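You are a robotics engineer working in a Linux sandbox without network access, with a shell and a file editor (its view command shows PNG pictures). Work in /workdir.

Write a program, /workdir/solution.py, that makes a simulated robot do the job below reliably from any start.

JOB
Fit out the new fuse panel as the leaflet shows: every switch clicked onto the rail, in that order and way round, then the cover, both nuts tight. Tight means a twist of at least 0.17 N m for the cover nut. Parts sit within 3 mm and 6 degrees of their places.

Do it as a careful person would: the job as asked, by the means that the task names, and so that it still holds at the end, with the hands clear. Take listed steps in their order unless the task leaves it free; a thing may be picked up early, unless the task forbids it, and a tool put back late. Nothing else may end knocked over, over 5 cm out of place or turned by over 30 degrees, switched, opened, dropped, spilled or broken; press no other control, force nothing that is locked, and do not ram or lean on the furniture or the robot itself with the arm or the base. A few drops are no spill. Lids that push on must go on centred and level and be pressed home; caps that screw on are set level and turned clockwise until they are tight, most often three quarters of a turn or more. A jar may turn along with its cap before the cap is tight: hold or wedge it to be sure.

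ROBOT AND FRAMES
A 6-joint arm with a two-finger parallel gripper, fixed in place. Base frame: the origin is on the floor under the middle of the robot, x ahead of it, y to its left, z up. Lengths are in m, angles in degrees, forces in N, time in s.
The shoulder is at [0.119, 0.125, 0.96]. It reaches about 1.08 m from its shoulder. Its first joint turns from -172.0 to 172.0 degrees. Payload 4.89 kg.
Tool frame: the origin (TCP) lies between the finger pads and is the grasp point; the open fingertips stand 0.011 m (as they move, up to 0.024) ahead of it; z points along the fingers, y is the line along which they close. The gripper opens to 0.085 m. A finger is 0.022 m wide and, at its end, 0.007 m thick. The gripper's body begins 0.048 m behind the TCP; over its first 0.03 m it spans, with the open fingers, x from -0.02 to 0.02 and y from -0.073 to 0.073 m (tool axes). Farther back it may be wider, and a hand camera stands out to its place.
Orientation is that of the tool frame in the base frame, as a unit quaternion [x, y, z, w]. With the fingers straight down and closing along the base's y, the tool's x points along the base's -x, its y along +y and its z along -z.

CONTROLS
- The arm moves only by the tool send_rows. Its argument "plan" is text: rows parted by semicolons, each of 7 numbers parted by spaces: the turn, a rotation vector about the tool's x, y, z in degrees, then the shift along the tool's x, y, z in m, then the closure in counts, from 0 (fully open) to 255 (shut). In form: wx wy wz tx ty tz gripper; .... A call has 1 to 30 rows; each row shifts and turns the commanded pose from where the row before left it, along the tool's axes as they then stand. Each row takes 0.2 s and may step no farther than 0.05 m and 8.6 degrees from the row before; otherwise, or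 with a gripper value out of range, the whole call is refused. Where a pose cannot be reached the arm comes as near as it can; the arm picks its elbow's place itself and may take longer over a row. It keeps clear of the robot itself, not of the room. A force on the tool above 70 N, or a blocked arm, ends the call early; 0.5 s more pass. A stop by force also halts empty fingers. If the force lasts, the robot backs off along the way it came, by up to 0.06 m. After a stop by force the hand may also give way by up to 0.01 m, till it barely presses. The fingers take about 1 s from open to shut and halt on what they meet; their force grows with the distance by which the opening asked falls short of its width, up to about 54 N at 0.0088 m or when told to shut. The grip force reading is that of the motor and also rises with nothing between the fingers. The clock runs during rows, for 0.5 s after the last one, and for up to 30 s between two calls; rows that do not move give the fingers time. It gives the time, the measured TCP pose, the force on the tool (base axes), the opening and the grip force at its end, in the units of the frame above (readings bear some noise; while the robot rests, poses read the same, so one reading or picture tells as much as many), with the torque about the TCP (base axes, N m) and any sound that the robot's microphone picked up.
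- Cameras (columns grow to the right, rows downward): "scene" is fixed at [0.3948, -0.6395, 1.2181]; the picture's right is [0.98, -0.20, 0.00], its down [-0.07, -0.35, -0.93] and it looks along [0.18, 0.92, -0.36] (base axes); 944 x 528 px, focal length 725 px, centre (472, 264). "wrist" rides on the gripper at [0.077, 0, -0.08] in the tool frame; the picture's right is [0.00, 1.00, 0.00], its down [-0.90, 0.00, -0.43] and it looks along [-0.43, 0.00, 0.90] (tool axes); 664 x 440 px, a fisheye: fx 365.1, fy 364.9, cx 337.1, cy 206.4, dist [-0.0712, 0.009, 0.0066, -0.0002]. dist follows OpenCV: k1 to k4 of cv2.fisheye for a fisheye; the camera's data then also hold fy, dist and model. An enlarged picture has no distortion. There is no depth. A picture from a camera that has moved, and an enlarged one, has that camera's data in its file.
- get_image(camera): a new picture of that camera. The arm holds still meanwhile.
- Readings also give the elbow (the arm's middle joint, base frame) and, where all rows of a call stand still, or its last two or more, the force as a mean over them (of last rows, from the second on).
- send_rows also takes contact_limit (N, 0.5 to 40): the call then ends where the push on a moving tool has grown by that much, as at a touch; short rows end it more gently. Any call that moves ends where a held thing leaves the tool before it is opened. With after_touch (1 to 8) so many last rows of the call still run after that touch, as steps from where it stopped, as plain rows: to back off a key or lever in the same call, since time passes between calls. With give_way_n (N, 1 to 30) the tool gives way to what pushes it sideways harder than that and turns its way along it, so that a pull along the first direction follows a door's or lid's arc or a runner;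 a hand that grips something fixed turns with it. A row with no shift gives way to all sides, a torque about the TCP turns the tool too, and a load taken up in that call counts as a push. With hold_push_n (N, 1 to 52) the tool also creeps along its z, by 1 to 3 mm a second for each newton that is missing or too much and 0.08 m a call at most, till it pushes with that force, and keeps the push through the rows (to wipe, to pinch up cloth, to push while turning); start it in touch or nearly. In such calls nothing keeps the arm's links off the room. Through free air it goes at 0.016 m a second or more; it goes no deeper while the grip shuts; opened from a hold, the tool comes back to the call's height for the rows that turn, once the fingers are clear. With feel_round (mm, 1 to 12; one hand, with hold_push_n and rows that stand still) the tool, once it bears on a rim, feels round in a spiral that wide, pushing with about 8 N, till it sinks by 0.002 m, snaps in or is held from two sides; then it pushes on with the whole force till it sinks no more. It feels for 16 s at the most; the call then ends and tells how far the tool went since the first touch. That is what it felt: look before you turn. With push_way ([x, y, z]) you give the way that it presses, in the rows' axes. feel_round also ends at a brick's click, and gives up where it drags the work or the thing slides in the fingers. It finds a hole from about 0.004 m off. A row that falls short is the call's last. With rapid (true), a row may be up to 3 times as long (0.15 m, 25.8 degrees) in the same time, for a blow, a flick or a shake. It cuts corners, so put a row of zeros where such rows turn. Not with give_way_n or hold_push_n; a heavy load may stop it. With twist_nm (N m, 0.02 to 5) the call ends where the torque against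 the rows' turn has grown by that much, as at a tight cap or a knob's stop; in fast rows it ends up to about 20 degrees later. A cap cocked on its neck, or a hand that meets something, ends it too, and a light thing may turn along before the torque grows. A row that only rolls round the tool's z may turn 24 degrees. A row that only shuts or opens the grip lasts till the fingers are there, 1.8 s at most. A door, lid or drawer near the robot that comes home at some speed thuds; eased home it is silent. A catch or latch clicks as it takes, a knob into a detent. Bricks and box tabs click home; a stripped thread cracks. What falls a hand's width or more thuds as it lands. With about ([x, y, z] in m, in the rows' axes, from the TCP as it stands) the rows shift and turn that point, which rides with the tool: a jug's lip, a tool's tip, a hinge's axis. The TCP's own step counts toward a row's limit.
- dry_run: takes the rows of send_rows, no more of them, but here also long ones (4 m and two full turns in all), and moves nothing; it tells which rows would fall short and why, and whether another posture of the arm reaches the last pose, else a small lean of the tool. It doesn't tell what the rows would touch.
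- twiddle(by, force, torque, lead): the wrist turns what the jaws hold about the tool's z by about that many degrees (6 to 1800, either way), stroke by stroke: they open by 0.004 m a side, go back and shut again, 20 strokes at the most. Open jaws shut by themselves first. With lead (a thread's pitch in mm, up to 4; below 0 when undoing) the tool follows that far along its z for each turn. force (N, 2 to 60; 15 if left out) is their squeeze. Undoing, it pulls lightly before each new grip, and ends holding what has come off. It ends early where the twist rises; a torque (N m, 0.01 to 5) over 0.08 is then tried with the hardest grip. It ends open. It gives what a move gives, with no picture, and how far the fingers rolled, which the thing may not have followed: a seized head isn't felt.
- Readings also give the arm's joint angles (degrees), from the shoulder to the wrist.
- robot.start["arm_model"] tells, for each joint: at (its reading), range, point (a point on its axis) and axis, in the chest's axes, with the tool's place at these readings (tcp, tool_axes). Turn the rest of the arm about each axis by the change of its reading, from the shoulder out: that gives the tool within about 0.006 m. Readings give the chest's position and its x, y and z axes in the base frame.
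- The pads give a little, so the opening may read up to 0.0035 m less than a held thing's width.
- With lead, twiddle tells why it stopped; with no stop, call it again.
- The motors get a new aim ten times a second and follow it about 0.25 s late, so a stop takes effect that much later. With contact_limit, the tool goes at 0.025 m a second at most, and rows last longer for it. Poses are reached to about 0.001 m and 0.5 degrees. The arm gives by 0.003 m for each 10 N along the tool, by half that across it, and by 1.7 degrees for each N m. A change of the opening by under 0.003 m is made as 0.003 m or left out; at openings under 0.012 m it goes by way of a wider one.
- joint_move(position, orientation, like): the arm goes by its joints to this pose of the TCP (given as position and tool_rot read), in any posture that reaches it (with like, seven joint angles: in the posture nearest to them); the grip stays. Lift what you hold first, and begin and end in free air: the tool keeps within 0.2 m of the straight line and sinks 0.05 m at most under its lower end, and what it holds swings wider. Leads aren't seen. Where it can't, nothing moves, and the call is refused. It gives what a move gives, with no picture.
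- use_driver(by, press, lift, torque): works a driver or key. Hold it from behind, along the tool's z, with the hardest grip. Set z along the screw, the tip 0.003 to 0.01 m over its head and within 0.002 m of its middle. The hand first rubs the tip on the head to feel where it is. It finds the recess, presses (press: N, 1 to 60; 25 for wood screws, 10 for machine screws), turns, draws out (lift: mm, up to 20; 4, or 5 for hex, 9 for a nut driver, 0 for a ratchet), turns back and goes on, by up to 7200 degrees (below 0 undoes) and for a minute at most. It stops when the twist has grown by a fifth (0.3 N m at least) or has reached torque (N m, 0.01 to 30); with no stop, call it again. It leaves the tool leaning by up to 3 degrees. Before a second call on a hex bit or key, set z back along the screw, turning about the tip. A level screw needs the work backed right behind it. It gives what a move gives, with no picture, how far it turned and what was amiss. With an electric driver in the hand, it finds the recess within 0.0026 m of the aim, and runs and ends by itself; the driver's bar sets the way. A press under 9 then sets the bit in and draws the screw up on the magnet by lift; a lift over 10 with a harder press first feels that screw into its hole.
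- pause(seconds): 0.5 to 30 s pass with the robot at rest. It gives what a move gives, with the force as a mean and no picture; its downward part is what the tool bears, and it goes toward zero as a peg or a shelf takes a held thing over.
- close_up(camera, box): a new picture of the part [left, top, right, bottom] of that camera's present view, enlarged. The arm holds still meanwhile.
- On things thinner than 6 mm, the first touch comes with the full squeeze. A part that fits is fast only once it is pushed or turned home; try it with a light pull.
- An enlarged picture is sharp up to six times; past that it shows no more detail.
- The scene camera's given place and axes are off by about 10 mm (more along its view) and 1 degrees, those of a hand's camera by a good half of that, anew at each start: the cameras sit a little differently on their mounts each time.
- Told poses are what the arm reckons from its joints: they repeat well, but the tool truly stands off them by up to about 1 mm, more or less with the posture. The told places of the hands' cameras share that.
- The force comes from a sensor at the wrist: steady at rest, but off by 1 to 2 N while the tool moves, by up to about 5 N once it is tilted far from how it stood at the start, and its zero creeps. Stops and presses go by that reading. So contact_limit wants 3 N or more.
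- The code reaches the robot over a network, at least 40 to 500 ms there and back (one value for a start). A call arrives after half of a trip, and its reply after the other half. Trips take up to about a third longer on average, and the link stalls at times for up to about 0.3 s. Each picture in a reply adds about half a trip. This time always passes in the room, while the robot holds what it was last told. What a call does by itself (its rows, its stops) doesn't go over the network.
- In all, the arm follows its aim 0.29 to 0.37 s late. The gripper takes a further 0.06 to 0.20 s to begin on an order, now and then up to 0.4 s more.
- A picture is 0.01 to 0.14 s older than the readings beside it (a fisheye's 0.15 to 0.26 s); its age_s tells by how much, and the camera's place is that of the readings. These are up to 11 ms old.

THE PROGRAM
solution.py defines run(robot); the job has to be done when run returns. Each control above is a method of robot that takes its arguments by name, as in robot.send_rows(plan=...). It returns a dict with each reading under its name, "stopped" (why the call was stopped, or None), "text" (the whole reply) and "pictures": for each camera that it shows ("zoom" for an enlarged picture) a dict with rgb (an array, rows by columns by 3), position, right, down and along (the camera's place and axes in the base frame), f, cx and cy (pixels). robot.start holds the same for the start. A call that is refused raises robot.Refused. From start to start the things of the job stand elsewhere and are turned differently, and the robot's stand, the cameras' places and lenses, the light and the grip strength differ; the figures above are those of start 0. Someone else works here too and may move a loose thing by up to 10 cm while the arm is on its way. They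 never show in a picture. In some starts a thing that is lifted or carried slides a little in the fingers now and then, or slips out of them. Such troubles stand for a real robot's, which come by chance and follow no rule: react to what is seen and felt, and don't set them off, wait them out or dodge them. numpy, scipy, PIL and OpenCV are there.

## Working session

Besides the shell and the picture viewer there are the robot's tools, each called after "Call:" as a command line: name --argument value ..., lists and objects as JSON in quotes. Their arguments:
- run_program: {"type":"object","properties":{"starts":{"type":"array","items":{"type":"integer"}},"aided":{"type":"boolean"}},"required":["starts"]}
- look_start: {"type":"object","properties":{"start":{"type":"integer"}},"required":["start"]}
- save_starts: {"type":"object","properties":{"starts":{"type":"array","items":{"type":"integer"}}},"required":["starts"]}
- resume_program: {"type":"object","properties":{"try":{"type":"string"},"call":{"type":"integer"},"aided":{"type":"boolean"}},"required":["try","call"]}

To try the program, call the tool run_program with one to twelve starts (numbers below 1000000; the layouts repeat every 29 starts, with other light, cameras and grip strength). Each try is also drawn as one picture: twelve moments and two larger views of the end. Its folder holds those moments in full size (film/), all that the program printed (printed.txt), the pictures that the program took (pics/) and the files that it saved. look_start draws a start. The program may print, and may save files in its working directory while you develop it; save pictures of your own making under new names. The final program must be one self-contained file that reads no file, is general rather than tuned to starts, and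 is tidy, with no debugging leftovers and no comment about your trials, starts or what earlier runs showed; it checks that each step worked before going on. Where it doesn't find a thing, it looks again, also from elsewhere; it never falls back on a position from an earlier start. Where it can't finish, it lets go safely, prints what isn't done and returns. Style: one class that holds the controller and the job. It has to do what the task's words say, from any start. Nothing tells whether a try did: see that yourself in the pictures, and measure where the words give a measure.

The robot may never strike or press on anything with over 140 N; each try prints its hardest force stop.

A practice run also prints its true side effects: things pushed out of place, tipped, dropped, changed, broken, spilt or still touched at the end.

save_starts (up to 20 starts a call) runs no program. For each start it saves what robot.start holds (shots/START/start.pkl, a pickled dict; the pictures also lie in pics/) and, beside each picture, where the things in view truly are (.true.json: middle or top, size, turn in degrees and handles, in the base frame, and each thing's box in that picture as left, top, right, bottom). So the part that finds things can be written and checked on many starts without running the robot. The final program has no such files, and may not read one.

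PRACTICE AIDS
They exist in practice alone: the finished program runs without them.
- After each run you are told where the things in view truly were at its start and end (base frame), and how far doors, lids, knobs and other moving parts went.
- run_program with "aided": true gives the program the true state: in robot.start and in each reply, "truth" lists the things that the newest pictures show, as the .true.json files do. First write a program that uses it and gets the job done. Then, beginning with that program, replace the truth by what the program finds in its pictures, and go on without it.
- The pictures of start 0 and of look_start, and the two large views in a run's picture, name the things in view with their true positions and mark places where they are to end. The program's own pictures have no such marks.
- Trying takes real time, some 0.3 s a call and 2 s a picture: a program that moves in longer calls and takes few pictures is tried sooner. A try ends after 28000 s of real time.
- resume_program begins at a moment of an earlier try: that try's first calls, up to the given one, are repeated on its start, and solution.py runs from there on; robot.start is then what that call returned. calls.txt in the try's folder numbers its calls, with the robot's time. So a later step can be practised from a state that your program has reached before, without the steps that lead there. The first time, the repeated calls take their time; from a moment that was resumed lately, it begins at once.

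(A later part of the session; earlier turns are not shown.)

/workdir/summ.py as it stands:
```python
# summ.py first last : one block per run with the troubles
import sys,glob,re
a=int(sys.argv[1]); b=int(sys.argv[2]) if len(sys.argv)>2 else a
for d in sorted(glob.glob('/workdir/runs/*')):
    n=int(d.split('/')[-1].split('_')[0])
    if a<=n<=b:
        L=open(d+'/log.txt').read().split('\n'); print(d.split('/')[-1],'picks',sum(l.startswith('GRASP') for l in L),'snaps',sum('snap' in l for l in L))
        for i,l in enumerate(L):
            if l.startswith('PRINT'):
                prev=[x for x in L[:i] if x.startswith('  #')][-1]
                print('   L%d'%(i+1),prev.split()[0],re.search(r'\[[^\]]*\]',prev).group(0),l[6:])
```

View /workdir/runs/037_start60/film.png

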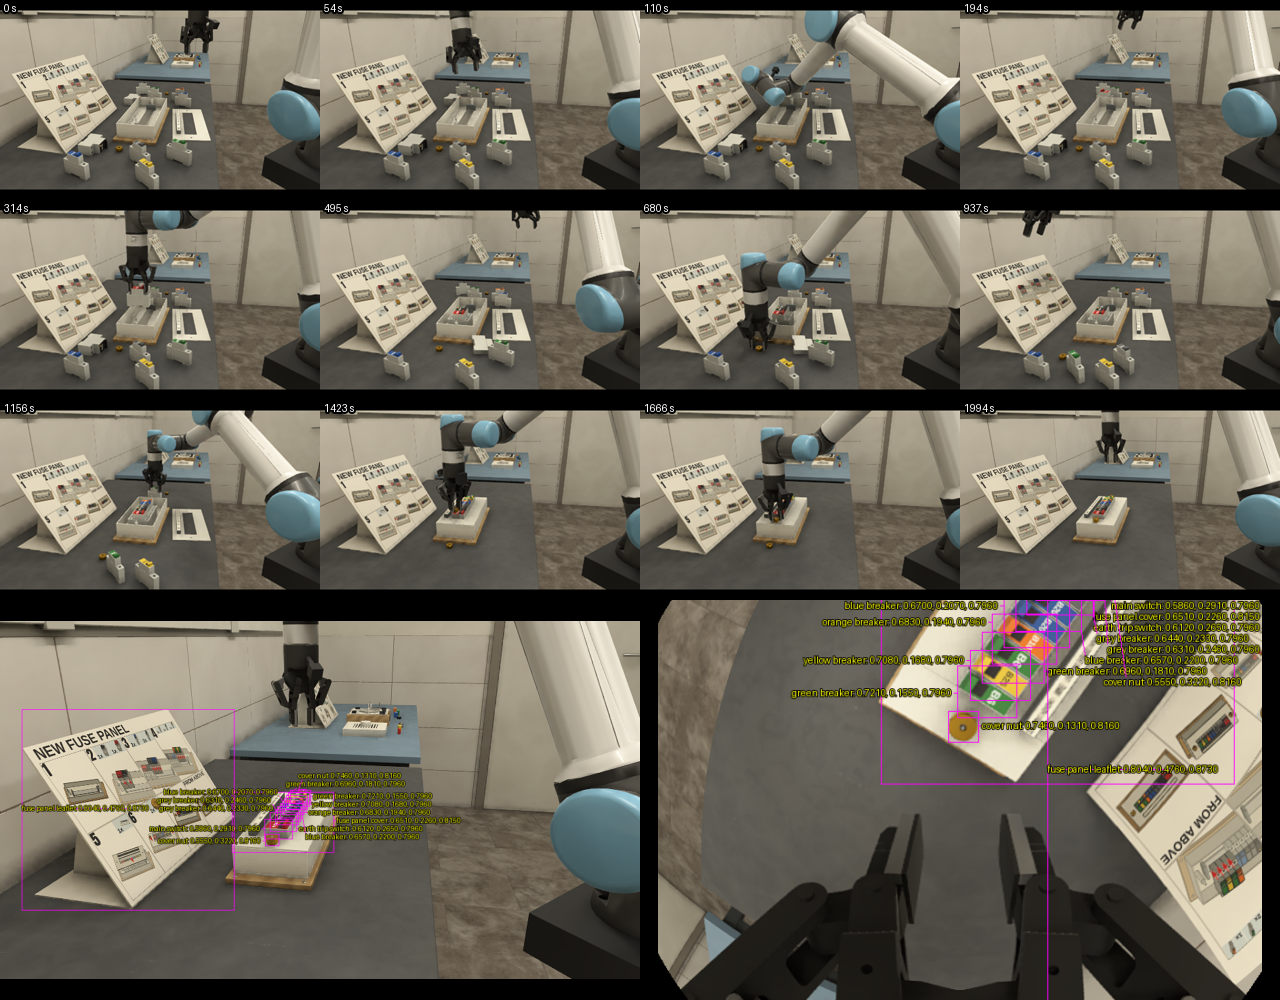

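```bash
cd /workdir; python3 summ.py 37; python3 tmp/t_nut.py 37
```

```text
037_start20 picks 16 snaps 10
   L935 #618 [135.2   0.1 260.2] The panel is fitted out.
037_start25 picks 16 snaps 10
   L949 #623 [134.   -0.3 259.9] The panel is fitted out.
037_start27 picks 18 snaps 10
   L1033 #667 [135.2   0.2 259.3] The panel is fitted out.
037_start28 picks 15 snaps 10
   L18 #66 [250.8  91.2  99.8] switch 1 (red): the red part is not where it was
   L930 #701 [135.5   1.6 259.9] The panel is fitted out.
037_start58 picks 16 snaps 10
   L943 #623 [135.    1.1 260.3] The panel is fitted out.
037_start60 picks 23 snaps 10
   L68 #61 [239.2  69.9 110.6] switch 1 (red): the red part slipped out of the fingers
   L251 #214 [-19.9  -0.1 175.8] switch 3 (grey): the grey part has shifted in the fingers
   L258 #217 [-211.2  -35.4  105.5] switch 3 (grey): the grey part slipped out of the fingers
   L460 #361 [-192.6 -146.3   62.3] switch 4 (grey): the grey part slipped out of the fingers
   L510 #432 [-319.7 -102.6  125.5] switch 4 (grey): the grey part is not where it was
   L900 #667 [-199.    29.8  134.1] starting the left nut: the nut part slipped out of the fingers
   L1217 #974 [134.9   0.3 259.9] The panel is fitted out.
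   37_20  -1 yaw   65 box [ -0.   -0.4 -10. ] tool [-0.4  0.2] tilt [ 0.2 -0. ] sank 14.3 
   37_20  +1 yaw   45 box [-0.1 -0.3 -8.6] tool [-0.3  0.1] tilt [ 0.6 -0.2] sank 13.0 
   37_25  -1 yaw   70 box [ 0.3  0.4 -9.1] tool [0.4 0.1] tilt [0.  0.3] sank 13.0 
   37_25  +1 yaw   45 box [ 0.1 -0.6 -8.8] tool [-0.3  0.5] tilt [-0.1 -0.1] sank 12.9 
   37_27  -1 yaw   60 box [ 0.3 -0.5 -9.3] tool [-0.3  0.5] tilt [ 0.1 -0.3] sank 13.7 
   37_27  +1 yaw   45 box [-0.5  0.3 -9.2] tool [-0.1 -0.6] tilt [ 0. -0.] sank 13.5 
   37_28  -1 yaw   60 box [ 0.1  0.2 -9.1] tool [0.2 0. ] tilt [0.4 0. ] sank 12.6 
   37_28  +1 yaw   40 box [-0.6  0.1 -9.9] tool [-0.4 -0.5] tilt [0.3 0.2] sank 14.0 
   37_58  -1 yaw   60 box [-1.1  0.4 -8.9] tool [-0.2 -1.1] tilt [0.  0.1] sank 10.1 
   37_58  +1 yaw   35 box [-1.2  0.5 -9. ] tool [-0.6 -1.1] tilt [-0.3 -0.1] sank 12.5 
   37_60  -1 yaw   50 box [-0.1  0.3 -9.3] tool [ 0.2 -0.4] tilt [0.1 0. ] sank 13.4 
   37_60  +1 yaw   30 box [ 0.7 -1.  -9.3] tool [0.1 1.2] tilt [0.5 0. ] sank 13.0 
```

Call:
run_program --starts '[61,62,63,64,65,66]'

```text
start 61: the program ran to its end; ended at 1213 s after 676 calls; force stops 0; side effects: none; picture: runs/038_start61/film.png
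truly, at the start (base frame, m): fuse panel cover middle [0.512, 0.243, 0.749], turned -44.0 degrees; main switch middle [0.775, 0.194, 0.758], turned 144.0 degrees; earth trip switch middle [0.343, 0.665, 0.758], turned 160.0 degrees; grey breaker middle [0.333, 0.462, 0.779], turned -21.0 degrees; grey breaker middle [0.894, 0.096, 0.779], turned -13.0 degrees; blue breaker middle [0.672, 0.121, 0.779], turned -56.0 degrees; blue breaker middle [0.485, 0.646, 0.779], turned -80.0 degrees; orange breaker middle [0.739, 0.074, 0.779], turned -46.0 degrees; green breaker middle [0.412, 0.452, 0.779], turned -41.0 degrees; yellow breaker middle [0.398, 0.586, 0.779], turned -19.0 degrees; green breaker middle [0.901, 0.189, 0.779], turned -35.0 degrees; cover nut middle [0.296, 0.369, 0.747], turned -67.0 degrees; cover nut middle [0.872, 0.263, 0.747], turned 69.0 degrees
truly, at the end (base frame, m): fuse panel cover middle [0.651, 0.367, 0.815], turned -45.0 degrees; main switch middle [0.586, 0.432, 0.796], turned -45.0 degrees; earth trip switch middle [0.612, 0.406, 0.796], turned -45.0 degrees; grey breaker middle [0.644, 0.374, 0.796], turned -45.0 degrees; grey breaker middle [0.631, 0.387, 0.796], turned -45.0 degrees; blue breaker middle [0.67, 0.348, 0.796], turned -45.0 degrees; blue breaker middle [0.657, 0.361, 0.796], turned -45.0 degrees; orange breaker middle [0.683, 0.336, 0.796], turned -45.0 degrees; green breaker middle [0.696, 0.323, 0.796], turned -45.0 degrees; yellow breaker middle [0.708, 0.31, 0.796], turned -45.0 degrees; green breaker middle [0.721, 0.297, 0.796], turned -45.0 degrees; cover nut middle [0.555, 0.463, 0.816], turned 168.0 degrees; cover nut middle [0.746, 0.272, 0.816], turned -88.0 degrees; fuse panel leaflet middle [0.861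, 0.543, 0.873], turned -31.0 degrees
switch 5 (blue): the blue part slipped out of the fingers
The panel is fitted out.

start 62: the program ran to its end; ended at 1930 s after 996 calls; force stops 0; side effects: none; picture: runs/038_start62/film.png
truly, at the start (base frame, m): fuse panel cover middle [0.495, 0.192, 0.749], turned -42.0 degrees; main switch middle [1.027, 0.092, 0.758], turned 98.0 degrees; earth trip switch middle [0.446, 0.529, 0.758], turned 25.0 degrees; grey breaker middle [0.334, 0.47, 0.779], turned -74.0 degrees; grey breaker middle [0.846, 0.029, 0.779], turned -71.0 degrees; blue breaker middle [0.646, 0.043, 0.779], turned -44.0 degrees; blue breaker middle [0.332, 0.604, 0.779], turned -22.0 degrees; orange breaker middle [0.735, 0.069, 0.779], turned -53.0 degrees; green breaker middle [0.381, 0.371, 0.779], turned -29.0 degrees; yellow breaker middle [0.251, 0.491, 0.779], turned -56.0 degrees; green breaker middle [0.816, 0.215, 0.779], turned -63.0 degrees; cover nut middle [0.291, 0.331, 0.747], turned -140.0 degrees; cover nut middle [0.645, -0.042, 0.747], turned 74.0 degrees
truly, at the end (base frame, m): fuse panel cover middle [0.614, 0.333, 0.815], turned -45.0 degrees; main switch middle [0.551, 0.397, 0.796], turned -45.0 degrees; earth trip switch middle [0.577, 0.371, 0.796], turned -45.0 degrees; grey breaker middle [0.596, 0.352, 0.796], turned -45.0 degrees; grey breaker middle [0.609, 0.339, 0.796], turned -45.0 degrees; blue breaker middle [0.634, 0.313, 0.796], turned -45.0 degrees; blue breaker middle [0.622, 0.326, 0.796], turned -45.0 degrees; orange breaker middle [0.647, 0.3, 0.796], turned -45.0 degrees; green breaker middle [0.66, 0.287, 0.796], turned -45.0 degrees; yellow breaker middle [0.673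, 0.274, 0.796], turned -45.0 degrees; green breaker middle [0.686, 0.262, 0.796], turned -45.0 degrees; cover nut middle [0.711, 0.237, 0.816], turned -142.0 degrees; cover nut middle [0.52, 0.428, 0.816], turned -46.0 degrees; fuse panel leaflet middle [0.839, 0.441, 0.873], turned -50.0 degrees
switch 2 (black): the black part slipped out of the fingers
switch 2 (black): the black part slipped out of the fingers
switch 3 (grey): the grey part has shifted in the fingers
switch 5 (blue): the blue part slipped out of the fingers
switch 6 (blue): the blue part is not where it was
starting the left nut: the nut part slipped out of the fingers
starting the right nut: the nut part slipped out of the fingers
The panel is fitted out.

start 63: the program ran to its end; ended at 1438 s after 686 calls; force stops 0; side effects: none; picture: runs/038_start63/film.png
truly, at the start (base frame, m): fuse panel cover middle [0.502, 0.303, 0.749], turned -42.0 degrees; main switch middle [0.746, 0.034, 0.758], turned -71.0 degrees; earth trip switch middle [0.673, 0.581, 0.779], turned -128.0 degrees; grey breaker middle [0.382, 0.498, 0.779], turned -43.0 degrees; grey breaker middle [0.927, 0.239, 0.779], turned -51.0 degrees; blue breaker middle [0.705, 0.222, 0.779], turned -36.0 degrees; blue breaker middle [0.47, 0.801, 0.779], turned -72.0 degrees; orange breaker middle [0.692, 0.119, 0.779], turned -51.0 degrees; green breaker middle [0.363, 0.578, 0.779], turned -27.0 degrees; yellow breaker middle [0.324, 0.671, 0.779], turned -15.0 degrees; green breaker middle [0.835, 0.297, 0.779], turned -63.0 degrees; cover nut middle [0.181, 0.57, 0.747], turned -76.0 degrees; cover nut middle [0.86, 0.137, 0.747], turned -98.0 degrees
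truly, at the end (base frame, m): fuse panel cover middle [0.616, 0.474, 0.815], turned -45.0 degrees; main switch middle [0.551, 0.539, 0.796], turned -45.0 degrees; earth trip switch middle [0.577, 0.512, 0.796], turned -45.0 degrees; grey breaker middle [0.596, 0.493, 0.796], turned -45.0 degrees; grey breaker middle [0.609, 0.48, 0.796], turned -45.0 degrees; blue breaker middle [0.622, 0.467, 0.796], turned -45.0 degrees; blue breaker middle [0.634, 0.454, 0.796], turned -45.0 degrees; orange breaker middle [0.647, 0.442, 0.796], turned -45.0 degrees; green breaker middle [0.66, 0.429, 0.796], turned -45.0 degrees; yellow breaker middle [0.673, 0.416, 0.796], turned -46.0 degrees; green breaker middle [0.686, 0.403, 0.796], turned -45.0 degrees; cover nut middle [0.52, 0.569, 0.816], turned 173.0 degrees; cover nut middle [0.711, 0.378, 0.816], turned 124.0 degrees; fuse panel leaflet middle [0.852, 0.617, 0.873], turned -41.0 degrees
switch 1 (red): the red part slipped out of the fingers
The panel is fitted out.

start 64: the program ran to its end; ended at 1078 s after 589 calls; force stops 0; side effects: none; picture: runs/038_start64/film.png
truly, at the start (base frame, m): fuse panel cover middle [0.474, 0.218, 0.749], turned -50.0 degrees; main switch middle [0.753, 0.2, 0.779], turned -41.0 degrees; earth trip switch middle [0.265, 0.691, 0.758], turned -48.0 degrees; grey breaker middle [0.328, 0.554, 0.779], turned -44.0 degrees; grey breaker middle [0.872, 0.104, 0.779], turned -16.0 degrees; blue breaker middle [0.613, 0.086, 0.779], turned -41.0 degrees; blue breaker middle [0.393, 0.632, 0.779], turned -13.0 degrees; orange breaker middle [0.671, 0.064, 0.779], turned -60.0 degrees; green breaker middle [0.353, 0.491, 0.779], turned -73.0 degrees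; yellow breaker middle [0.262, 0.366, 0.779], turned -58.0 degrees; green breaker middle [0.846, 0.163, 0.779], turned -51.0 degrees; cover nut middle [0.264, 0.475, 0.747], turned 86.0 degrees; cover nut middle [0.771, 0.082, 0.747], turned -103.0 degrees
truly, at the end (base frame, m): fuse panel cover middle [0.581, 0.368, 0.815], turned -45.0 degrees; main switch middle [0.515, 0.432, 0.796], turned -45.0 degrees; earth trip switch middle [0.541, 0.406, 0.796], turned -45.0 degrees; grey breaker middle [0.561, 0.387, 0.796], turned -45.0 degrees; grey breaker middle [0.573, 0.374, 0.796], turned -45.0 degrees; blue breaker middle [0.586, 0.361, 0.796], turned -45.0 degrees; blue breaker middle [0.599, 0.348, 0.796], turned -45.0 degrees; orange breaker middle [0.612, 0.336, 0.796], turned -45.0 degrees; green breaker middle [0.625, 0.323, 0.796], turned -45.0 degrees; yellow breaker middle [0.638, 0.31, 0.796], turned -45.0 degrees; green breaker middle [0.651, 0.297, 0.796], turned -45.0 degrees; cover nut middle [0.484, 0.463, 0.816], turned -36.0 degrees; cover nut middle [0.675, 0.272, 0.816], turned 103.0 degrees; fuse panel leaflet middle [0.822, 0.458, 0.873], turned -52.0 degrees
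The panel is fitted out.

start 65: the program ran to its end; ended at 1341 s after 725 calls; force stops 0; side effects: none; picture: runs/038_start65/film.png
truly, at the start (base frame, m): fuse panel cover middle [0.502, 0.252, 0.749], turned 138.0 degrees; main switch middle [0.971, 0.112, 0.758], turned 81.0 degrees; earth trip switch middle [0.496, 0.727, 0.758], turned -161.0 degrees; grey breaker middle [0.405, 0.592, 0.779], turned -21.0 degrees; grey breaker middle [0.817, 0.12, 0.779], turned -32.0 degrees; blue breaker middle [0.677, 0.144, 0.779], turned -37.0 degrees; blue breaker middle [0.378, 0.68, 0.779], turned -27.0 degrees; orange breaker middle [0.674, 0.079, 0.779], turned -46.0 degrees; green breaker middle [0.312, 0.395, 0.779], turned -30.0 degrees; yellow breaker middle [0.267, 0.564, 0.779], turned -16.0 degrees; green breaker middle [0.821, 0.255, 0.779], turned -26.0 degrees; cover nut middle [0.234, 0.68, 0.747], turned 141.0 degrees; cover nut middle [0.736, 0.129, 0.747], turned -94.0 degrees
truly, at the end (base frame, m): fuse panel cover middle [0.615, 0.403, 0.815], turned -45.0 degrees; main switch middle [0.551, 0.467, 0.796], turned -45.0 degrees; earth trip switch middle [0.577, 0.442, 0.796], turned -45.0 degrees; grey breaker middle [0.596, 0.422, 0.796], turned -45.0 degrees; grey breaker middle [0.609, 0.409, 0.796], turned -45.0 degrees; blue breaker middle [0.622, 0.397, 0.796], turned -45.0 degrees; blue breaker middle [0.634, 0.384, 0.796], turned -45.0 degrees; orange breaker middle [0.647, 0.371, 0.796], turned -45.0 degrees; green breaker middle [0.66, 0.358, 0.796], turned -45.0 degrees; yellow breaker middle [0.673, 0.345, 0.796], turned -45.0 degrees; green breaker middle [0.686, 0.332, 0.796], turned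 -45.0 degrees; cover nut middle [0.52, 0.499, 0.816], turned 20.0 degrees; cover nut middle [0.711, 0.308, 0.816], turned 128.0 degrees; fuse panel leaflet middle [0.835, 0.54, 0.873], turned -40.0 degrees
switch 5 (blue): the blue part slipped out of the fingers
switch 6 (blue): the blue part is not where it was
The panel is fitted out.

start 66: the program ran to its end; ended at 1327 s after 726 calls; force stops 0; side effects: none; picture: runs/038_start66/film.png
truly, at the start (base frame, m): fuse panel cover middle [0.507, 0.119, 0.749], turned -46.0 degrees; main switch middle [0.84, 0.076, 0.758], turned -4.0 degrees; earth trip switch middle [0.404, 0.59, 0.758], turned -8.0 degrees; grey breaker middle [0.444, 0.4, 0.779], turned -63.0 degrees; grey breaker middle [0.958, -0.041, 0.779], turned -42.0 degrees; blue breaker middle [0.64, -0.078, 0.779], turned -46.0 degrees; blue breaker middle [0.482, 0.501, 0.779], turned -13.0 degrees; orange breaker middle [0.78, -0.078, 0.779], turned -61.0 degrees; green breaker middle [0.33, 0.244, 0.779], turned -45.0 degrees; yellow breaker middle [0.33, 0.341, 0.779], turned -39.0 degrees; green breaker middle [0.876, 0.001, 0.779], turned -66.0 degrees; cover nut middle [0.541, 0.404, 0.747], turned -127.0 degrees; cover nut middle [0.832, -0.129, 0.747], turned -156.0 degrees
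truly, at the end (base frame, m): fuse panel cover middle [0.65, 0.226, 0.815], turned -45.0 degrees; main switch middle [0.586, 0.291, 0.796], turned -45.0 degrees; earth trip switch middle [0.612, 0.265, 0.796], turned -45.0 degrees; grey breaker middle [0.631, 0.246, 0.796], turned -45.0 degrees; grey breaker middle [0.644, 0.233, 0.796], turned -45.0 degrees; blue breaker middle [0.657, 0.22, 0.798], turned -45.0 degrees; blue breaker middle [0.67, 0.207, 0.796], turned -45.0 degrees; orange breaker middle [0.683, 0.194, 0.796], turned -45.0 degrees; green breaker middle [0.721, 0.155, 0.796], turned -45.0 degrees; yellow breaker middle [0.708, 0.168, 0.796], turned -45.0 degrees; green breaker middle [0.696, 0.181, 0.796], turned -45.0 degrees; cover nut middle [0.746, 0.131, 0.816], turned 61.0 degrees; cover nut middle [0.555, 0.322, 0.816], turned 66.0 degrees; fuse panel leaflet middle [0.874, 0.391, 0.873], turned -57.0 degrees
switch 4 (grey): the grey part has shifted in the fingers
starting the right nut: the nut part slipped out of the fingers
The panel is fitted out.
```

```bash
cd /workdir; python3 summ.py 38; awk '/STEP.*switch 5/,/STEP.*switch 7/' runs/038_start66/log.txt | cut -c1-200
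```

```text
038_start61 picks 17 snaps 10
   L365 #201 [ 189.1 -155.3  167.4] switch 5 (blue): the blue part slipped out of the fingers
   L1001 #676 [134.6  -1.1 260. ] The panel is fitted out.
038_start62 picks 26 snaps 10
   L153 #108 [-254.    40.3  142.8] switch 2 (black): the black part slipped out of the fingers
   L187 #156 [-244.1   55.2  153.6] switch 2 (black): the black part slipped out of the fingers
   L313 #255 [-19.5   0.6 176.6] switch 3 (grey): the grey part has shifted in the fingers
   L456 #341 [ 196.9 -153.7  168.4] switch 5 (blue): the blue part slipped out of the fingers
   L585 #435 [270.4  40.8 120. ] switch 6 (blue): the blue part is not where it was
   L883 #612 [-228.1 -230.9   69.8] starting the left nut: the nut part slipped out of the fingers
   L1120 #824 [-219.2 -191.4   43.6] starting the right nut: the nut part slipped out of the fingers
   L1282 #996 [134.9  -1.  260. ] The panel is fitted out.
038_start63 picks 17 snaps 11
   L75 #65 [-87.2   0.9 118. ] switch 1 (red): the red part slipped out of the fingers
   L994 #686 [134.5   0.1 259.9] The panel is fitted out.
038_start64 picks 14 snaps 10
   L877 #589 [135.8  -0.2 260. ] The panel is fitted out.
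038_start65 picks 18 snaps 10
   L326 #201 [-358.7   29.6  111.2] switch 5 (blue): the blue part slipped out of the fingers
   L426 #283 [-303.1   21.4  121.6] switch 6 (blue): the blue part is not where it was
   L1038 #725 [133.9   0.4 259.7] The panel is fitted out.
038_start66 picks 19 snaps 11
   L334 #195 [ -1.   -0.1 175.2] switch 4 (grey): the grey part has shifted in the fingers
   L884 #555 [-203.5   48.1   56.5] starting the right nut: the nut part slipped out of the fingers
   L1046 #726 [134.7  -0.6 259.7] The panel is fitted out.
STEP #249 switch 5 (blue)
REACH #249 blue
  #250 t435 2  [ -5.1  -0.  148.6] lag [-0.7 -0.3 -0.7] [0.08 0.17 0.02] F [-0.3 -0.1 -0.2] w54.1    
  #251 t438 10  [ 212.4 -222.8  130.5] lag [-0.1 -0.1 -0.1] [-0.    0.   -0.09] F [-0.1 -0.5 -0. ] w54.1    
CONFIRM #251 blue
      fit brk sup 0.71 n 217 [ 0.36 -0.53 -0.54  0.   -0.    0.15]
      fit brk sup 0.93 n 36 [ 0.91  0.3   0.    0.   -0.   -0.03]
   inspect True blue blue {'grey': 0.33, 'blue': 0.01, 'orange': 0.69, 'green': 0.41, 'yellow': 0.67} print 57 1
GRASP #252 blue
  #253 t440 3  [ 212.9 -222.6  102.6] lag [ 0.1  0.7 -0. ] [-0.    0.   -0.24] F [ 0.  -0.1 -0. ] w54.1    
  #254 t442 4 {'contact_limit': 6} [ 212.7 -222.6   70.5] lag [-0.1  0.7 -0.1] [-0.    0.   -0.24] F [-0.3 -0.1  0.2] w54.1    
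CONFIRM #254 blue
      fit brk sup 0.74 n 187 [ 0.19 -0.14 -0.32  0.    0.    0.08]
  #256 t444 2  [ 212.7 -222.7   70.6] lag [-0.2  0.6 -0. ] [-0.    0.   -0.24] F [-0.4 -0.3  0.4] w44.8    
  #257 t445 3 {'contact_limit': 40} [ 213.  -223.3   84.1] lag [ 0.2 -0.1 -0.5] [-0.    0.   -0.24] F [-0.4  0.1 -1. ] w44.8    
  #258 t446 3  [ 213.1 -223.4  110.2] lag [ 0.3 -0.1 -0.4] [-0.    0.   -0.24] F [-0.3 -0.4 -0.6] w44.8    
  #259 t450 13  [ 15.4   0.1 174.8] lag [-0.8  0.1 -0.3] [-0.04  0.11  0.08] F [-0.3  0.  -0.8] w44.8    
SIGHT #259
MEASURE_HELD #260
      fit brk sup 0.27 n 177 [ 0.53  0.05  0.02  0.12 -0.41  0.24]
      fit brk sup 0.60 n 191 [-0.5   0.67 -7.38  0.92  1.1   0.21]
   slide [-1.22 -0.43  7.47 -0.91  1.1  -0.53] True
      fit box sup 0.76 n 724 [ 0.01 -0.24 -0.12  0.15  0.05  0.02]
  #261 t451 3  [ 15.5   0.1 174.4] lag [ 0.1  0.2 -0. ] [-0.03 -0.02  0.26] F [ 0.1 -0.5 -1. ] w44.8    
  #262 t455 7 {'contact_limit': 8} [ 16.1   0.2 105.5] lag [0.7 0.2 0.1] [-0.03 -0.02  0.26] F [-0.4 -0.4 -1. ] w44.8    
SIGHT #262
MEASURE_HELD #263
      fit brk sup 0.64 n 109 [-0.98 -0.22 -0.27 -0.08  0.74  0.1 ]
      fit brk sup 0.67 n 110 [ 1.04 -0.21  0.48 -0.28 -2.08 -0.03]
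   slide [-1.15 -0.54  7.8  -0.83  1.84 -0.63] True
      fit box sup 0.69 n 628 [ 0.08 -0.4   0.04  0.11  0.06 -0.  ]
  #264 t456 3  [ 13.1   0.8 106.1] lag [0.7 0.7 0.2] [ 0.12 -0.08 -0.01] F [ 1.1  0.1 -0.8] w44.8    
  #265 t458 3  [ 13.2   0.7 106. ] lag [1.2 1.1 0.2] [ 0.19 -0.13 -0.01] F [ 2.2  0.5 -0.4] w44.8    
  #266 t459 3  [ 13.    0.7 106.1] lag [1.6 1.5 0.4] [ 0.2  -0.32  0.03] F [ 4.2  0.6 -0.3] w44.8    
  #267 t460 3  [ 12.8   0.1 106.2] lag [1.7 1.2 0.6] [ 0.39 -0.52  0.16] F [ 6.1  2.2 -0.7] w44.8    
  #268 t462 6 {'contact_limit': 7} [12.4 -0.3 97.2] lag [1.3 0.8 0. ] [ 0.36 -0.16  0.05] F [ 3.5  2.1 -2.3] w44.8 pop stopped in row 6: the force on the tool changed by  
PRESS_HOME #268
  #269 t464 5  [13.3 -0.4 96.2] lag [2.  0.5 4. ] [0.38 0.1  0.15] F [6.4 0.2 4.4] w44.8 snap   
  #270 t465 3  [12.3 -0.1 96.7] lag [1.2 1.  0. ] [ 0.36 -0.16  0.15] F [ 5.8  2.  -2.3] w44.8 pop   
LET_GO #270
  #271 t467 2  [12.4 -0.2 96.4] lag [ 1.3  0.9 -0.3] [ 0.47 -0.12  0.16] F [ 0.1 -0.2 -0.1] w49.9 snap   
  #272 t469 6  [  9.2   0.3 157.6] lag [-0.3  0.5  0.9] [0.13 0.12 0.04] F [-0.3 -0.2 -0.1] w49.9    
IN_PLACE #272 blue
      fit brk sup 0.65 n 117 [ 0.71 -0.77  0.18 -0.09 -0.07 -0.49]
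   in place True
STEP #273 switch 6 (blue)
REACH #273 blue
  #274 t470 2  [  9.2   0.3 157.6] lag [-0.3  0.5  0.9] [0.13 0.12 0.04] F [-0.2 -0.1 -0.3] w54.1    
  #275 t473 11  [-309.9   78.3  130.3] lag [-0.6 -0.2 -0.3] [-0.02 -0.16  0.24] F [-0.6 -0.   0. ] w54.1    
CONFIRM #275 blue
      fit brk sup 0.71 n 217 [-0.09 -0.85 -0.44  0.   -0.   -0.14]
      fit nut sup 0.91 n 32 [-0.15 -1.24  0.   -0.    0.    0.  ]
   inspect True blue blue {'grey': 0.4, 'blue': 0.02, 'orange': 0.76, 'green': 0.46, 'yellow': 0.74} print 60 2
GRASP #276 blue
  #277 t475 3  [-308.9   78.   103. ] lag [0.  0.3 0.4] [ 0.07 -0.09 -0.2 ] F [-0.1  0.2 -0. ] w54.1    
  #278 t477 4 {'contact_limit': 6} [-309.    77.8   70.8] lag [-0.1  0.2  0.2] [ 0.07 -0.09 -0.2 ] F [-0.1 -0.4  0.2] w54.1    
CONFIRM #278 blue
      fit brk sup 0.78 n 187 [ 0.52 -0.27 -0.42  0.   -0.    0.32]
  #280 t479 2  [-309.    77.8   70.8] lag [-0.1  0.2  0.2] [ 0.07 -0.09 -0.2 ] F [-0.2 -0.3  0.4] w44.8    
  #281 t481 3 {'contact_limit': 40} [-308.7   78.    85. ] lag [0.2 0.4 0.4] [ 0.07 -0.09 -0.2 ] F [-0.6 -0.6 -0.9] w44.8    
  #282 t482 3  [-308.8   77.5  110.8] lag [ 0.1 -0.2  0.2] [ 0.07 -0.09 -0.2 ] F [-0.6 -0.6 -1.2] w44.8    
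  #283 t486 16  [ 34.6   0.2 176. ] lag [0.4 0.2 0.7] [-0.1   0.33 -0.08] F [-0.1 -0.3 -0.9] w44.8    
SIGHT #283
MEASURE_HELD #284
      fit brk sup 0.61 n 177 [-0.34  0.41 -0.01  0.4   0.27 -0.19]
      fit brk sup 0.61 n 177 [-0.36  0.43 -0.    0.43  0.28 -0.18]
   slide [-0.54 -0.1   0.21 -0.38  0.39 -0.33] True
      fit box sup 0.75 n 752 [ 0.02 -0.24  0.32  0.13  0.05 -0.  ]
  #285 t488 3  [ 34.2  -0.6 167.6] lag [-0.3 -0.1 -0. ] [-0.17  0.16 -0.27] F [-0.2 -0.1 -0.8] w44.8    
  #286 t491 7 {'contact_limit': 8} [34.3  0.6 98.2] lag [-0.1  1.  -0.4] [-0.17  0.16 -0.27] F [-0.5 -0.4 -0.6] w44.8    
SIGHT #286
MEASURE_HELD #287
      fit brk sup 0.67 n 101 [ 0.24 -0.1  -0.79 -0.17 -0.69  0.04]
      fit brk sup 0.67 n 97 [-2.29 -0.26 -1.21 -0.42  2.37 -0.17]
   slide [ 0.08  0.02  0.95 -0.21 -0.3  -0.36] True
      fit box sup 0.66 n 579 [-0.01 -0.27 -0.15  0.15  0.06 -0.01]
  #288 t493 3  [31.6 -0.1 98.7] lag [-0.3  0.5 -0.2] [ 0.02 -0.25 -0.23] F [ 0.  -0.3 -0.9] w44.8    
  #289 t494 3  [32.1 -0.2 98.4] lag [-0.1  0.6 -0.6] [ 0.3  -0.17  0.1 ] F [ 1.2 -0.7 -0.7] w44.8    
  #290 t495 3  [32.3  0.  99.2] lag [ 0.2  1.  -0.1] [0.03 0.01 0.24] F [ 0.6  0.  -1.2] w44.8    
  #291 t496 3  [31.9 -0.5 98.6] lag [ 0.   0.9 -0.5] [-0.02  0.01  0.28] F [ 0.5 -0.2 -1.1] w44.8    
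  #292 t499 6 {'contact_limit': 7} [32.2 -0.5 89.7] lag [0.3 0.9 0. ] [ 0.02 -0.1   0.28] F [ 0.6 -0.5  0.6] w44.8  stopped in row 6: the force on the tool changed by  
PRESS_HOME #292
  #293 t500 5  [32.1 -0.1 89.6] lag [0.2 1.3 4.9] [-0.04 -0.25  0.28] F [ 0.7 -2.2 10.4] w44.8    
  #294 t502 5  [32.5 -0.6 88.8] lag [0.5 0.9 9.1] [ 0.11 -0.31  0.28] F [-0.1 -3.1 19.3] w44.8 snap   
  #295 t504 4  [32.4 -0.7 88.8] lag [ 0.5  0.6 -0.5] [ 0.11 -0.31  0.28] F [ 4.3  1.1 -2.1] w44.8    
LET_GO #295
  #296 t506 2  [32.4 -0.7 88.8] lag [ 0.5  0.6 -0.5] [ 0.11 -0.31  0.28] F [-0.  -0.4 -0.2] w49.9    
  #297 t507 6  [ 31.6   0.1 149.6] lag [-0.7  1.3  0.3] [ 0.11 -0.31  0.28] F [-0.5 -0.3 -0.3] w49.9    
IN_PLACE #297 blue
      fit brk sup 0.67 n 115 [-0.88 -1.12  1.5  -0.16 -0.47 -0.41]
   in place True
STEP #298 switch 7 (orange)
```

```bash
cd /workdir; grep -n " pop" runs/*/log.txt | cut -c1-220; echo; grep -n "snap" runs/038_start63/log.txt runs/038_start66/log.txt | cut -c1-200; echo; sed -n 40,125p runs/038_start63/log.txt | cut -c1-200
```

```text
runs/028_start6/log.txt:189:  #129 t284 3  [-23.7  -0.2 103.2] lag [ 1.1 -0.9 -1.3] [-0.02 -0.13 -0.03] F [ 4.1 -0.  -4. ] w44.7 pop  
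runs/038_start63/log.txt:168:  #148 t344 6 {'contact_limit': 7} [-55.1   0.9  92.2] lag [1.3 0.5 0. ] [-0.04 -0.08 -0.01] F [ 0.4 -0.1 -1.9] w44.9 pop stopped in row 6: the force on the tool changed by  
runs/038_start66/log.txt:438:  #268 t462 6 {'contact_limit': 7} [12.4 -0.3 97.2] lag [1.3 0.8 0. ] [ 0.36 -0.16  0.05] F [ 3.5  2.1 -2.3] w44.8 pop stopped in row 6: the force on the tool changed by  
runs/038_start66/log.txt:441:  #270 t465 3  [12.3 -0.1 96.7] lag [1.2 1.  0. ] [ 0.36 -0.16  0.15] F [ 5.8  2.  -2.3] w44.8 pop   

runs/038_start63/log.txt:126:  #125 t303 5  [-90.8   0.4  88. ] lag [ 0.3  0.3 15.9] [ 0.33 -0.47  0.17] F [ 1.  -8.9 32.5] w45.2 snap   
runs/038_start63/log.txt:169:  #149 t345 3  [-54.7   0.2  97.7] lag [ 1.7 -0.2 -0.7] [ 0.   -0.18 -0.01] F [ 3.6  0.3 -3. ] w44.9 snap   
runs/038_start63/log.txt:183:  #157 t359 5  [-53.9   0.5  87.8] lag [ 1.2  0.2 15.7] [ 0.29  0.36 -0.06] F [ 1.5 -5.7 30.5] w44.9 snap   
runs/038_start63/log.txt:231:  #183 t404 5  [-22.1   0.2  88.4] lag [ 0.3  0.7 15.4] [ 0.59 -0.64  0.18] F [ 1.1 -5.2 29.9] w44.9 snap   
runs/038_start63/log.txt:318:  #226 t482 5  [-3.9  0.3 88.8] lag [ 0.4  0.7 15.5] [ 0.48 -0.31  0.14] F [ 0.3 -6.9 31.1] w44.9 snap   
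runs/038_start63/log.txt:371:  #251 t526 5  [14.1  0.5 88.8] lag [ 0.1 -0.6 10.9] [ 0.09 -0.2  -0.25] F [-1.4 -7.9 22.3] w44.9 snap   
runs/038_start63/log.txt:454:  #294 t599 5  [32.3  0.3 88.6] lag [ 1.  -0.4  8.7] [-0.   -0.49 -0.04] F [ 1.4 -5.2 18.6] w44.9 snap   
runs/038_start63/log.txt:501:  #320 t644 5  [50.2  0.3 89.1] lag [ 0.8  0.1 14. ] [-0.06 -0.53 -0.03] F [-0.4 -6.3 28.6] w44.9 snap   
runs/038_start63/log.txt:546:  #343 t686 5  [69.5  0.2 91.5] lag [ 0.4  0.2 11.3] [ 0.32 -0.26  0.3 ] F [ 0.4 -8.8 23.3] w44.9 snap   
runs/038_start63/log.txt:592:  #368 t731 5  [86.6  0.3 88.6] lag [ 0.7  0.2 11.5] [ 0.1  -0.43  0.1 ] F [ 0.3 -7.2 21.9] w44.9 snap   
runs/038_start63/log.txt:639:  #393 t775 5  [105.4   0.4  95.2] lag [ 0.7 -0.  12. ] [-0.14 -0.13  0.1 ] F [ 2.  -4.9 21.2] w44.9 snap   
runs/038_start66/log.txt:121:  #91 t170 5  [-89.5  -0.2  94.7] lag [ 0.2 -0.  13.9] [ 0.22 -0.31  0.19] F [-3.6 -7.  30.2] w44.8 snap   
runs/038_start66/log.txt:207:  #138 t249 5  [-53.1  -0.5  88.2] lag [ 1.1  0.2 15.9] [ 0.06 -0.15  0.25] F [-3.  -6.  35.3] w44.8 snap   
runs/038_start66/log.txt:260:  #163 t286 5  [-22.   -0.4  88.3] lag [ 0.7  0.5 10.9] [ 0.12 -0.4   0.09] F [-0.3 -6.  24.4] w44.8 snap   
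runs/038_start66/log.txt:395:  #245 t429 5  [-4.  -0.5 88.8] lag [ 0.3 -0.  11. ] [ 0.42 -0.06  0.02] F [-1.3 -4.1 25. ] w44.8 snap   
runs/038_start66/log.txt:440:  #269 t464 5  [13.3 -0.4 96.2] lag [2.  0.5 4. ] [0.38 0.1  0.15] F [6.4 0.2 4.4] w44.8 snap   
runs/038_start66/log.txt:443:  #271 t467 2  [12.4 -0.2 96.4] lag [ 1.3  0.9 -0.3] [ 0.47 -0.12  0.16] F [ 0.1 -0.2 -0.1] w49.9 snap   
runs/038_start66/log.txt:486:  #294 t502 5  [32.5 -0.6 88.8] lag [0.5 0.9 9.1] [ 0.11 -0.31  0.28] F [-0.1 -3.1 19.3] w44.8 snap   
runs/038_start66/log.txt:536:  #320 t541 5  [50.4 -0.6 88.5] lag [ 1.2  0.9 13.7] [-0.15 -0.5   0.03] F [-2.4 -5.7 29.6] w44.8 snap   
runs/038_start66/log.txt:582:  #345 t577 5  [68.1 -0.5 88.6] lag [ 0.5  0.3 10. ] [ 0.32 -0.52  0.03] F [-0.1 -4.9 20.9] w44.8 snap   
runs/038_start66/log.txt:629:  #370 t617 5  [87.7 -0.5 92.6] lag [0.9 0.3 8.7] [ 0.41 -0.51 -0.03] F [-1.8 -5.3 19.2] w44.8 snap   
runs/038_start66/log.txt:675:  #394 t656 5  [105.2  -0.7  88.5] lag [ 1.   0.1 13.9] [ 0.09 -0.22  0.15] F [-1.1 -5.5 29. ] w44.8 snap   

  #49 t111 7 {'contact_limit': 4} [ 361.2 -205.3   74.4] lag [0.4 0.1 0. ] [-0.56 -0.25 -0.04] F [-0.6  0.4  0.9] w44.9  stopped in row 6: the force on the tool changed by  
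LET_GO #49 54
  #50 t113 2  [ 361.3 -205.3   74.5] lag [0.4 0.1 0.1] [ 0.17 -0.16 -0.01] F [-0.6  0.3  0.7] w54.2    
  #51 t115 5  [ 324.2 -196.2  120.8] lag [ 0.1 -0.  -0.1] [ 0.17 -0.16 -0.01] F [-0.7  0.3  0.5] w54.2    
CONFIRM #51 red
      fit dbl sup 0.60 n 226 [-0.    0.69 -0.28  0.    0.   -0.17]
      fit nut sup 0.82 n 68 [ 0.14 -0.04 -0.02  0.   -0.    0.  ]
      fit brk sup 0.63 n 147 [-0.04 -0.12 -0.04  0.    0.   -0.06]
REACH #52 red
  #53 t117 2  [ 324.2 -196.2  120.8] lag [ 0.1 -0.  -0.1] [ 0.17 -0.16 -0.01] F [-0.5  0.5  0.5] w54.2    
  #54 t120 9  [ 379.3 -210.9  130.8] lag [-0.5 -0.2  0.1] [ 0.22  0.06 -0.09] F [-0.3  0.2 -0. ] w54.2    
CONFIRM #54 red
      fit dbl sup 0.68 n 264 [ 0.38 -0.33 -0.39  0.   -0.   -0.09]
      fit nut sup 0.82 n 72 [ 0.27  0.47  0.01  0.   -0.    0.  ]
      fit brk sup 0.66 n 220 [-0.48  0.17 -0.12  0.    0.    0.31]
      fit brk sup 0.71 n 109 [-0.85  0.81 -0.2   0.    0.    0.87]
   inspect True red red {'red': 0.02, 'black': 0.47} print 50 2
GRASP #55 red
  #56 t122 3  [ 380.1 -210.6  102.7] lag [ 0.5 -0.3  0. ] [0.22 0.06 0.  ] F [0.2 0.1 0.3] w54.2    
  #57 t124 5 {'contact_limit': 6} [ 379.7 -210.3   70.7] lag [ 0.2 -0.1  0. ] [0.22 0.06 0.  ] F [0.3 0.3 0.3] w54.2    
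CONFIRM #57 red
      fit dbl sup 0.72 n 228 [-0.05  0.26 -0.55 -0.   -0.   -0.02]
      fit brk sup 0.66 n 70 [-0.57  0.2  -0.12 -0.   -0.   -0.6 ]
  #59 t127 2  [ 379.7 -210.4   70.9] lag [ 0.1 -0.2  0.2] [0.22 0.06 0.  ] F [-0.   0.   0.6] w44.9    
  #60 t128 3 {'contact_limit': 40} [ 380.1 -210.1   84.6] lag [ 0.5  0.1 -0.1] [0.22 0.06 0.  ] F [ 0.1  0.1 -1.5] w44.9    
  #61 t130 3  [ 379.7 -210.5  110.8] lag [ 0.2 -0.2  0.1] [0.22 0.06 0.  ] F [-0.1 -0.1 -2. ] w44.9    
  #62 t137 28  [-87.7   0.9 174.9] lag [ 0.4  0.9 -0.5] [ 0.18 -0.14 -0.18] F [-0.3  0.2 -1.8] w44.9    
SIGHT #62
MEASURE_HELD #63
      fit dbl sup 0.62 n 211 [ 0.61 -0.16 -0.04  0.27 -0.64  0.15]
      fit dbl sup 0.62 n 208 [ 0.37 -0.1   0.02  0.33  0.33  0.09]
   slide [ 0.06 -0.49  0.3  -0.47 -0.53 -0.12] True
      fit box sup 0.92 n 276 [ 0.15  0.11 -0.    0.01 -0.01  0.  ]
  #64 t139 3  [-87.7   1.1 167.6] lag [0.1 0.5 0.2] [-0.31  0.15  0.08] F [-0.1  0.2 -1.6] w44.9    
  #65 t142 7 {'contact_limit': 8} [-87.2   0.9 118. ] lag [0. 0. 0.] [-0.  0. -0.] F [-0.4 -0.1 -1.5] w0.0  stopped in row 6: the held thing left the tool; th  
PRINT switch 1 (red): the red part slipped out of the fingers
RECOVER #65
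  #66 t144 2  [-87.2   0.8 118.5] lag [ 0.1 -0.1  0.5] [ 0.26 -0.02  0.15] F [0.1 0.2 0.4] w5.9    
  #67 t146 5  [-87.2   0.9 158.6] lag [0.  0.  0.6] [ 0.26 -0.02  0.15] F [-0.2 -0.1  0.1] w5.9    
  #68 t148 2  [-87.2   0.9 158.5] lag [0.  0.  0.5] [ 0.26 -0.02  0.15] F [-0.2  0.1 -0.1] w85.0    
   adopt 1s [('cover', [41.0, -201.0, 0.0])]
   adopt 9s [('nut', [-375.0, -239.0, 0.0]), ('nut', [411.0, -64.0, -0.0]), ('orange', [305.0, -197.0, 0.0]), ('yellow', [-345.0, -67.0, 0.0]), ('grey', [386.0, 55.0, 0.0]), ('blue', [-334.0, 128.0, 0
  #88 t203 2  [ 504.6 -193.8  384.8] lag [ 0.1 -0.9  0.1] [-0.13  0.24 -0.04] F [-0.1  0.   1.2] w85.0    
ABOUT #102 7 [-88.   0.  96.]
   adopt 8s [('red', [-85.0, 0.0, 17.0], [0.0, 0.01, 1.0])]
STOCK 74.4s mount [ 0.48 -0.13 -2.25 -0.69 -0.02 -0.04] box [614.58 473.51 739.54] missing []
REACH #102 red
  #103 t260 2  [-57.9  50.8 249.8] lag [-0.5 -0.1  0.1] [-0.23  0.11 -0.11] F [-0.2  0.1  0.3] w54.2    
  #105 t269 35  [-85.9  -0.9 147.6] lag [-0.3 -0.  -0.3] [ 0.11 -0.   -0.28] F [0.  0.2 0.2] w54.2    
CONFIRM #105 red
      fit dbl sup 0.59 n 249 [ 0.24  0.28 -0.37  0.    0.    0.03]
      fit dbl sup 0.68 n 252 [-0.5   0.46 -0.36  0.   -0.   -0.12]
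      fit brk sup 0.75 n 65 [-0.59 -0.11 -0.07 -0.   -0.   -0.04]
   inspect True red red {'red': 0.03, 'black': 0.52} print 52 2
GRASP #106 red
  #107 t272 3  [-85.   -0.3 119.8] lag [ 0.2  0.1 -0.1] [ 0.11 -0.   -0.31] F [-0.1  0.3  0.2] w54.2    
  #108 t274 4 {'contact_limit': 6} [-84.9  -0.6  87.8] lag [ 0.1 -0.5 -0.1] [ 0.11 -0.   -0.31] F [0.  0.1 0.5] w54.2    
CONFIRM #108 red
      fit dbl sup 0.65 n 206 [ 0.17 -0.19 -0.1   0.    0.    0.33]
      fit dbl sup 0.67 n 54 [-0.45  0.65 -0.02  0.   -0.   -0.34]
  #110 t276 2  [-84.9  -0.5  88.2] lag [ 0.1 -0.4  0.3] [ 0.07  0.1  -0.2 ] F [-0.3  0.5  0.6] w45.2    
  #111 t278 3 {'contact_limit': 40} [-85.   -0.9 102.1] lag [ 0.  -0.8  0.2] [ 0.11 -0.   -0.31] F [-0.1  0.1 -1.7] w45.2    
  #112 t279 3  [-85.2  -0.7 127.7] lag [-0.1 -0.7 -0.2] [ 0.11 -0.   -0.31] F [-0.2 -0.1 -1.5] w45.2    
  #113 t282 6  [-87.9   0.3 175.7] lag [0.1 0.3 0.2] [0.1  0.1  0.13] F [-0.4 -0.2 -1.6] w45.2    
SIGHT #113
MEASURE_HELD #114
      fit dbl sup 0.63 n 210 [ 0.25 -0.45  0.3  -0.09 -0.36 -0.07]
      fit dbl sup 0.60 n 207 [-0.84 -0.07 -0.06  0.34  1.52 -0.33]
   slide [ 0.16 -0.34  0.01  0.15 -0.46 -0.46] True
      fit box sup 0.92 n 277 [-0.03  0.1   0.09 -0.   -0.01  0.01]
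  #115 t284 3  [-88.    0.2 167.3] lag [-0.1 -0.2  0.1] [ 0.02 -0.25  0.04] F [-0.2  0.1 -1.4] w45.2    
  #116 t288 7 {'contact_limit': 8} [-87.9   0.8  98.1] lag [ 0.   0.4 -0.1] [ 0.02 -0.25  0.04] F [ 0.1 -0.1 -1.2] w45.2    
SIGHT #116
MEASURE_HELD #117
      fit dbl sup 0.58 n 192 [-0.22  0.33 -0.32  0.3   0.11  0.25]
      fit dbl sup 0.52 n 190 [-2.84  0.31 -0.1   0.2   2.81  0.03]
   slide [ 0.24 -0.38  0.33 -0.15 -0.35 -0.71] True
      fit box sup 0.84 n 234 [-0.1   0.05 -0.12 -0.01  0.03 -0.01]
  #118 t290 3  [-90.3   0.8  98. ] lag [ 0.5  0.4 -0.4] [-0.02  0.05 -0.09] F [-0.1  0.3 -1.5] w45.2    
  #119 t291 3  [-90.7   0.1  98.4] lag [ 0.4 -0.1 -0.2] [ 0.02 -0.02  0.  ] F [ 0.9  0.3 -1.6] w45.2    
  #120 t293 3  [-90.7   0.1  98.5] lag [ 0.5 -0.4 -0.1] [ 0.03 -0.06  0.04] F [ 1.4  0.3 -1.5] w45.2    
  #121 t294 3  [-91.2   0.9  98.1] lag [ 0.1  0.2 -0.5] [ 0.03 -0.35  0.18] F [ 2.3 -0.5 -1.2] w45.2    
  #122 t297 6 {'contact_limit': 7} [-90.8   1.   89.3] lag [0.5 0.3 2.2] [ 0.05 -0.09  0.07] F [ 0.1 -0.6  4.1] w45.2    
PRESS_HOME #122
  #123 t299 5  [-90.8   1.2  89.2] lag [0.5 0.5 7.1] [ 0.09 -0.2   0.07] F [-0.1 -3.2 13.8] w45.2    
  #124 t301 5  [-90.8   1.1  89. ] lag [ 0.4  0.7 11.9] [ 0.2  -0.15  0.07] F [ 0.9 -3.9 23.4] w45.2    
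```

```bash
cd /workdir; ls runs/038_start66 | head -30; sed -n 262,275p runs/038_start66/calls.txt | cut -c1-400; cat runs/*/log.txt | grep '^  #' | sed -E 's/.* w[0-9.]+ //' | awk '{print $1}' | sort | uniq -c | sort -rn | head -20
```

```text
about592.pkl
calls.txt
film
film.png
fits.pkl
inspect.pkl
log.txt
pics
printed.txt
solution.py
state_finding-the-box-and-the-parts_0.pkl
state_recover_196.pkl
state_recover_555.pkl
state_starting-the-left-nut_416.pkl
state_starting-the-right-nut_546.pkl
state_switch-1-(red)_34.pkl
state_switch-10-(green)_374.pkl
state_switch-2-(black)_95.pkl
state_switch-3-(grey)_142.pkl
state_switch-4-(grey)_167.pkl
state_switch-5-(blue)_249.pkl
state_switch-6-(blue)_273.pkl
state_switch-7-(orange)_298.pkl
state_switch-8-(green)_324.pkl
state_switch-9-(yellow)_349.pkl
state_the-cover_398.pkl
state_tightening-the-left-nut_437.pkl
state_tightening-the-right-nut_616.pkl
state_withdrawing_725.pkl
stock1.pkl
262 454.7 s send_rows
263 454.7 s close_up
264 456.3 s send_rows
265 457.6 s send_rows
266 458.9 s send_rows
267 460.2 s send_rows
268 462.3 s send_rows
269 464.0 s send_rows
270 465.3 s send_rows
271 467.1 s send_rows
272 469.0 s send_rows
273 469.0 s close_up
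274 470.5 s send_rows
275 473.4 s send_rows
  17754 
    572 stopped
    370 snap
    276 M0.03
    241 M0.02
    199 M0.01
    186 M0.04
    155 M0.00
    136 M-0.01
     79 M-0.02
     72 M0.05
     35 M-0.03
     16 M-0.04
     14 thud
     10 M0.06
      9 SHORT
      4 pop
      1 M0.21
```

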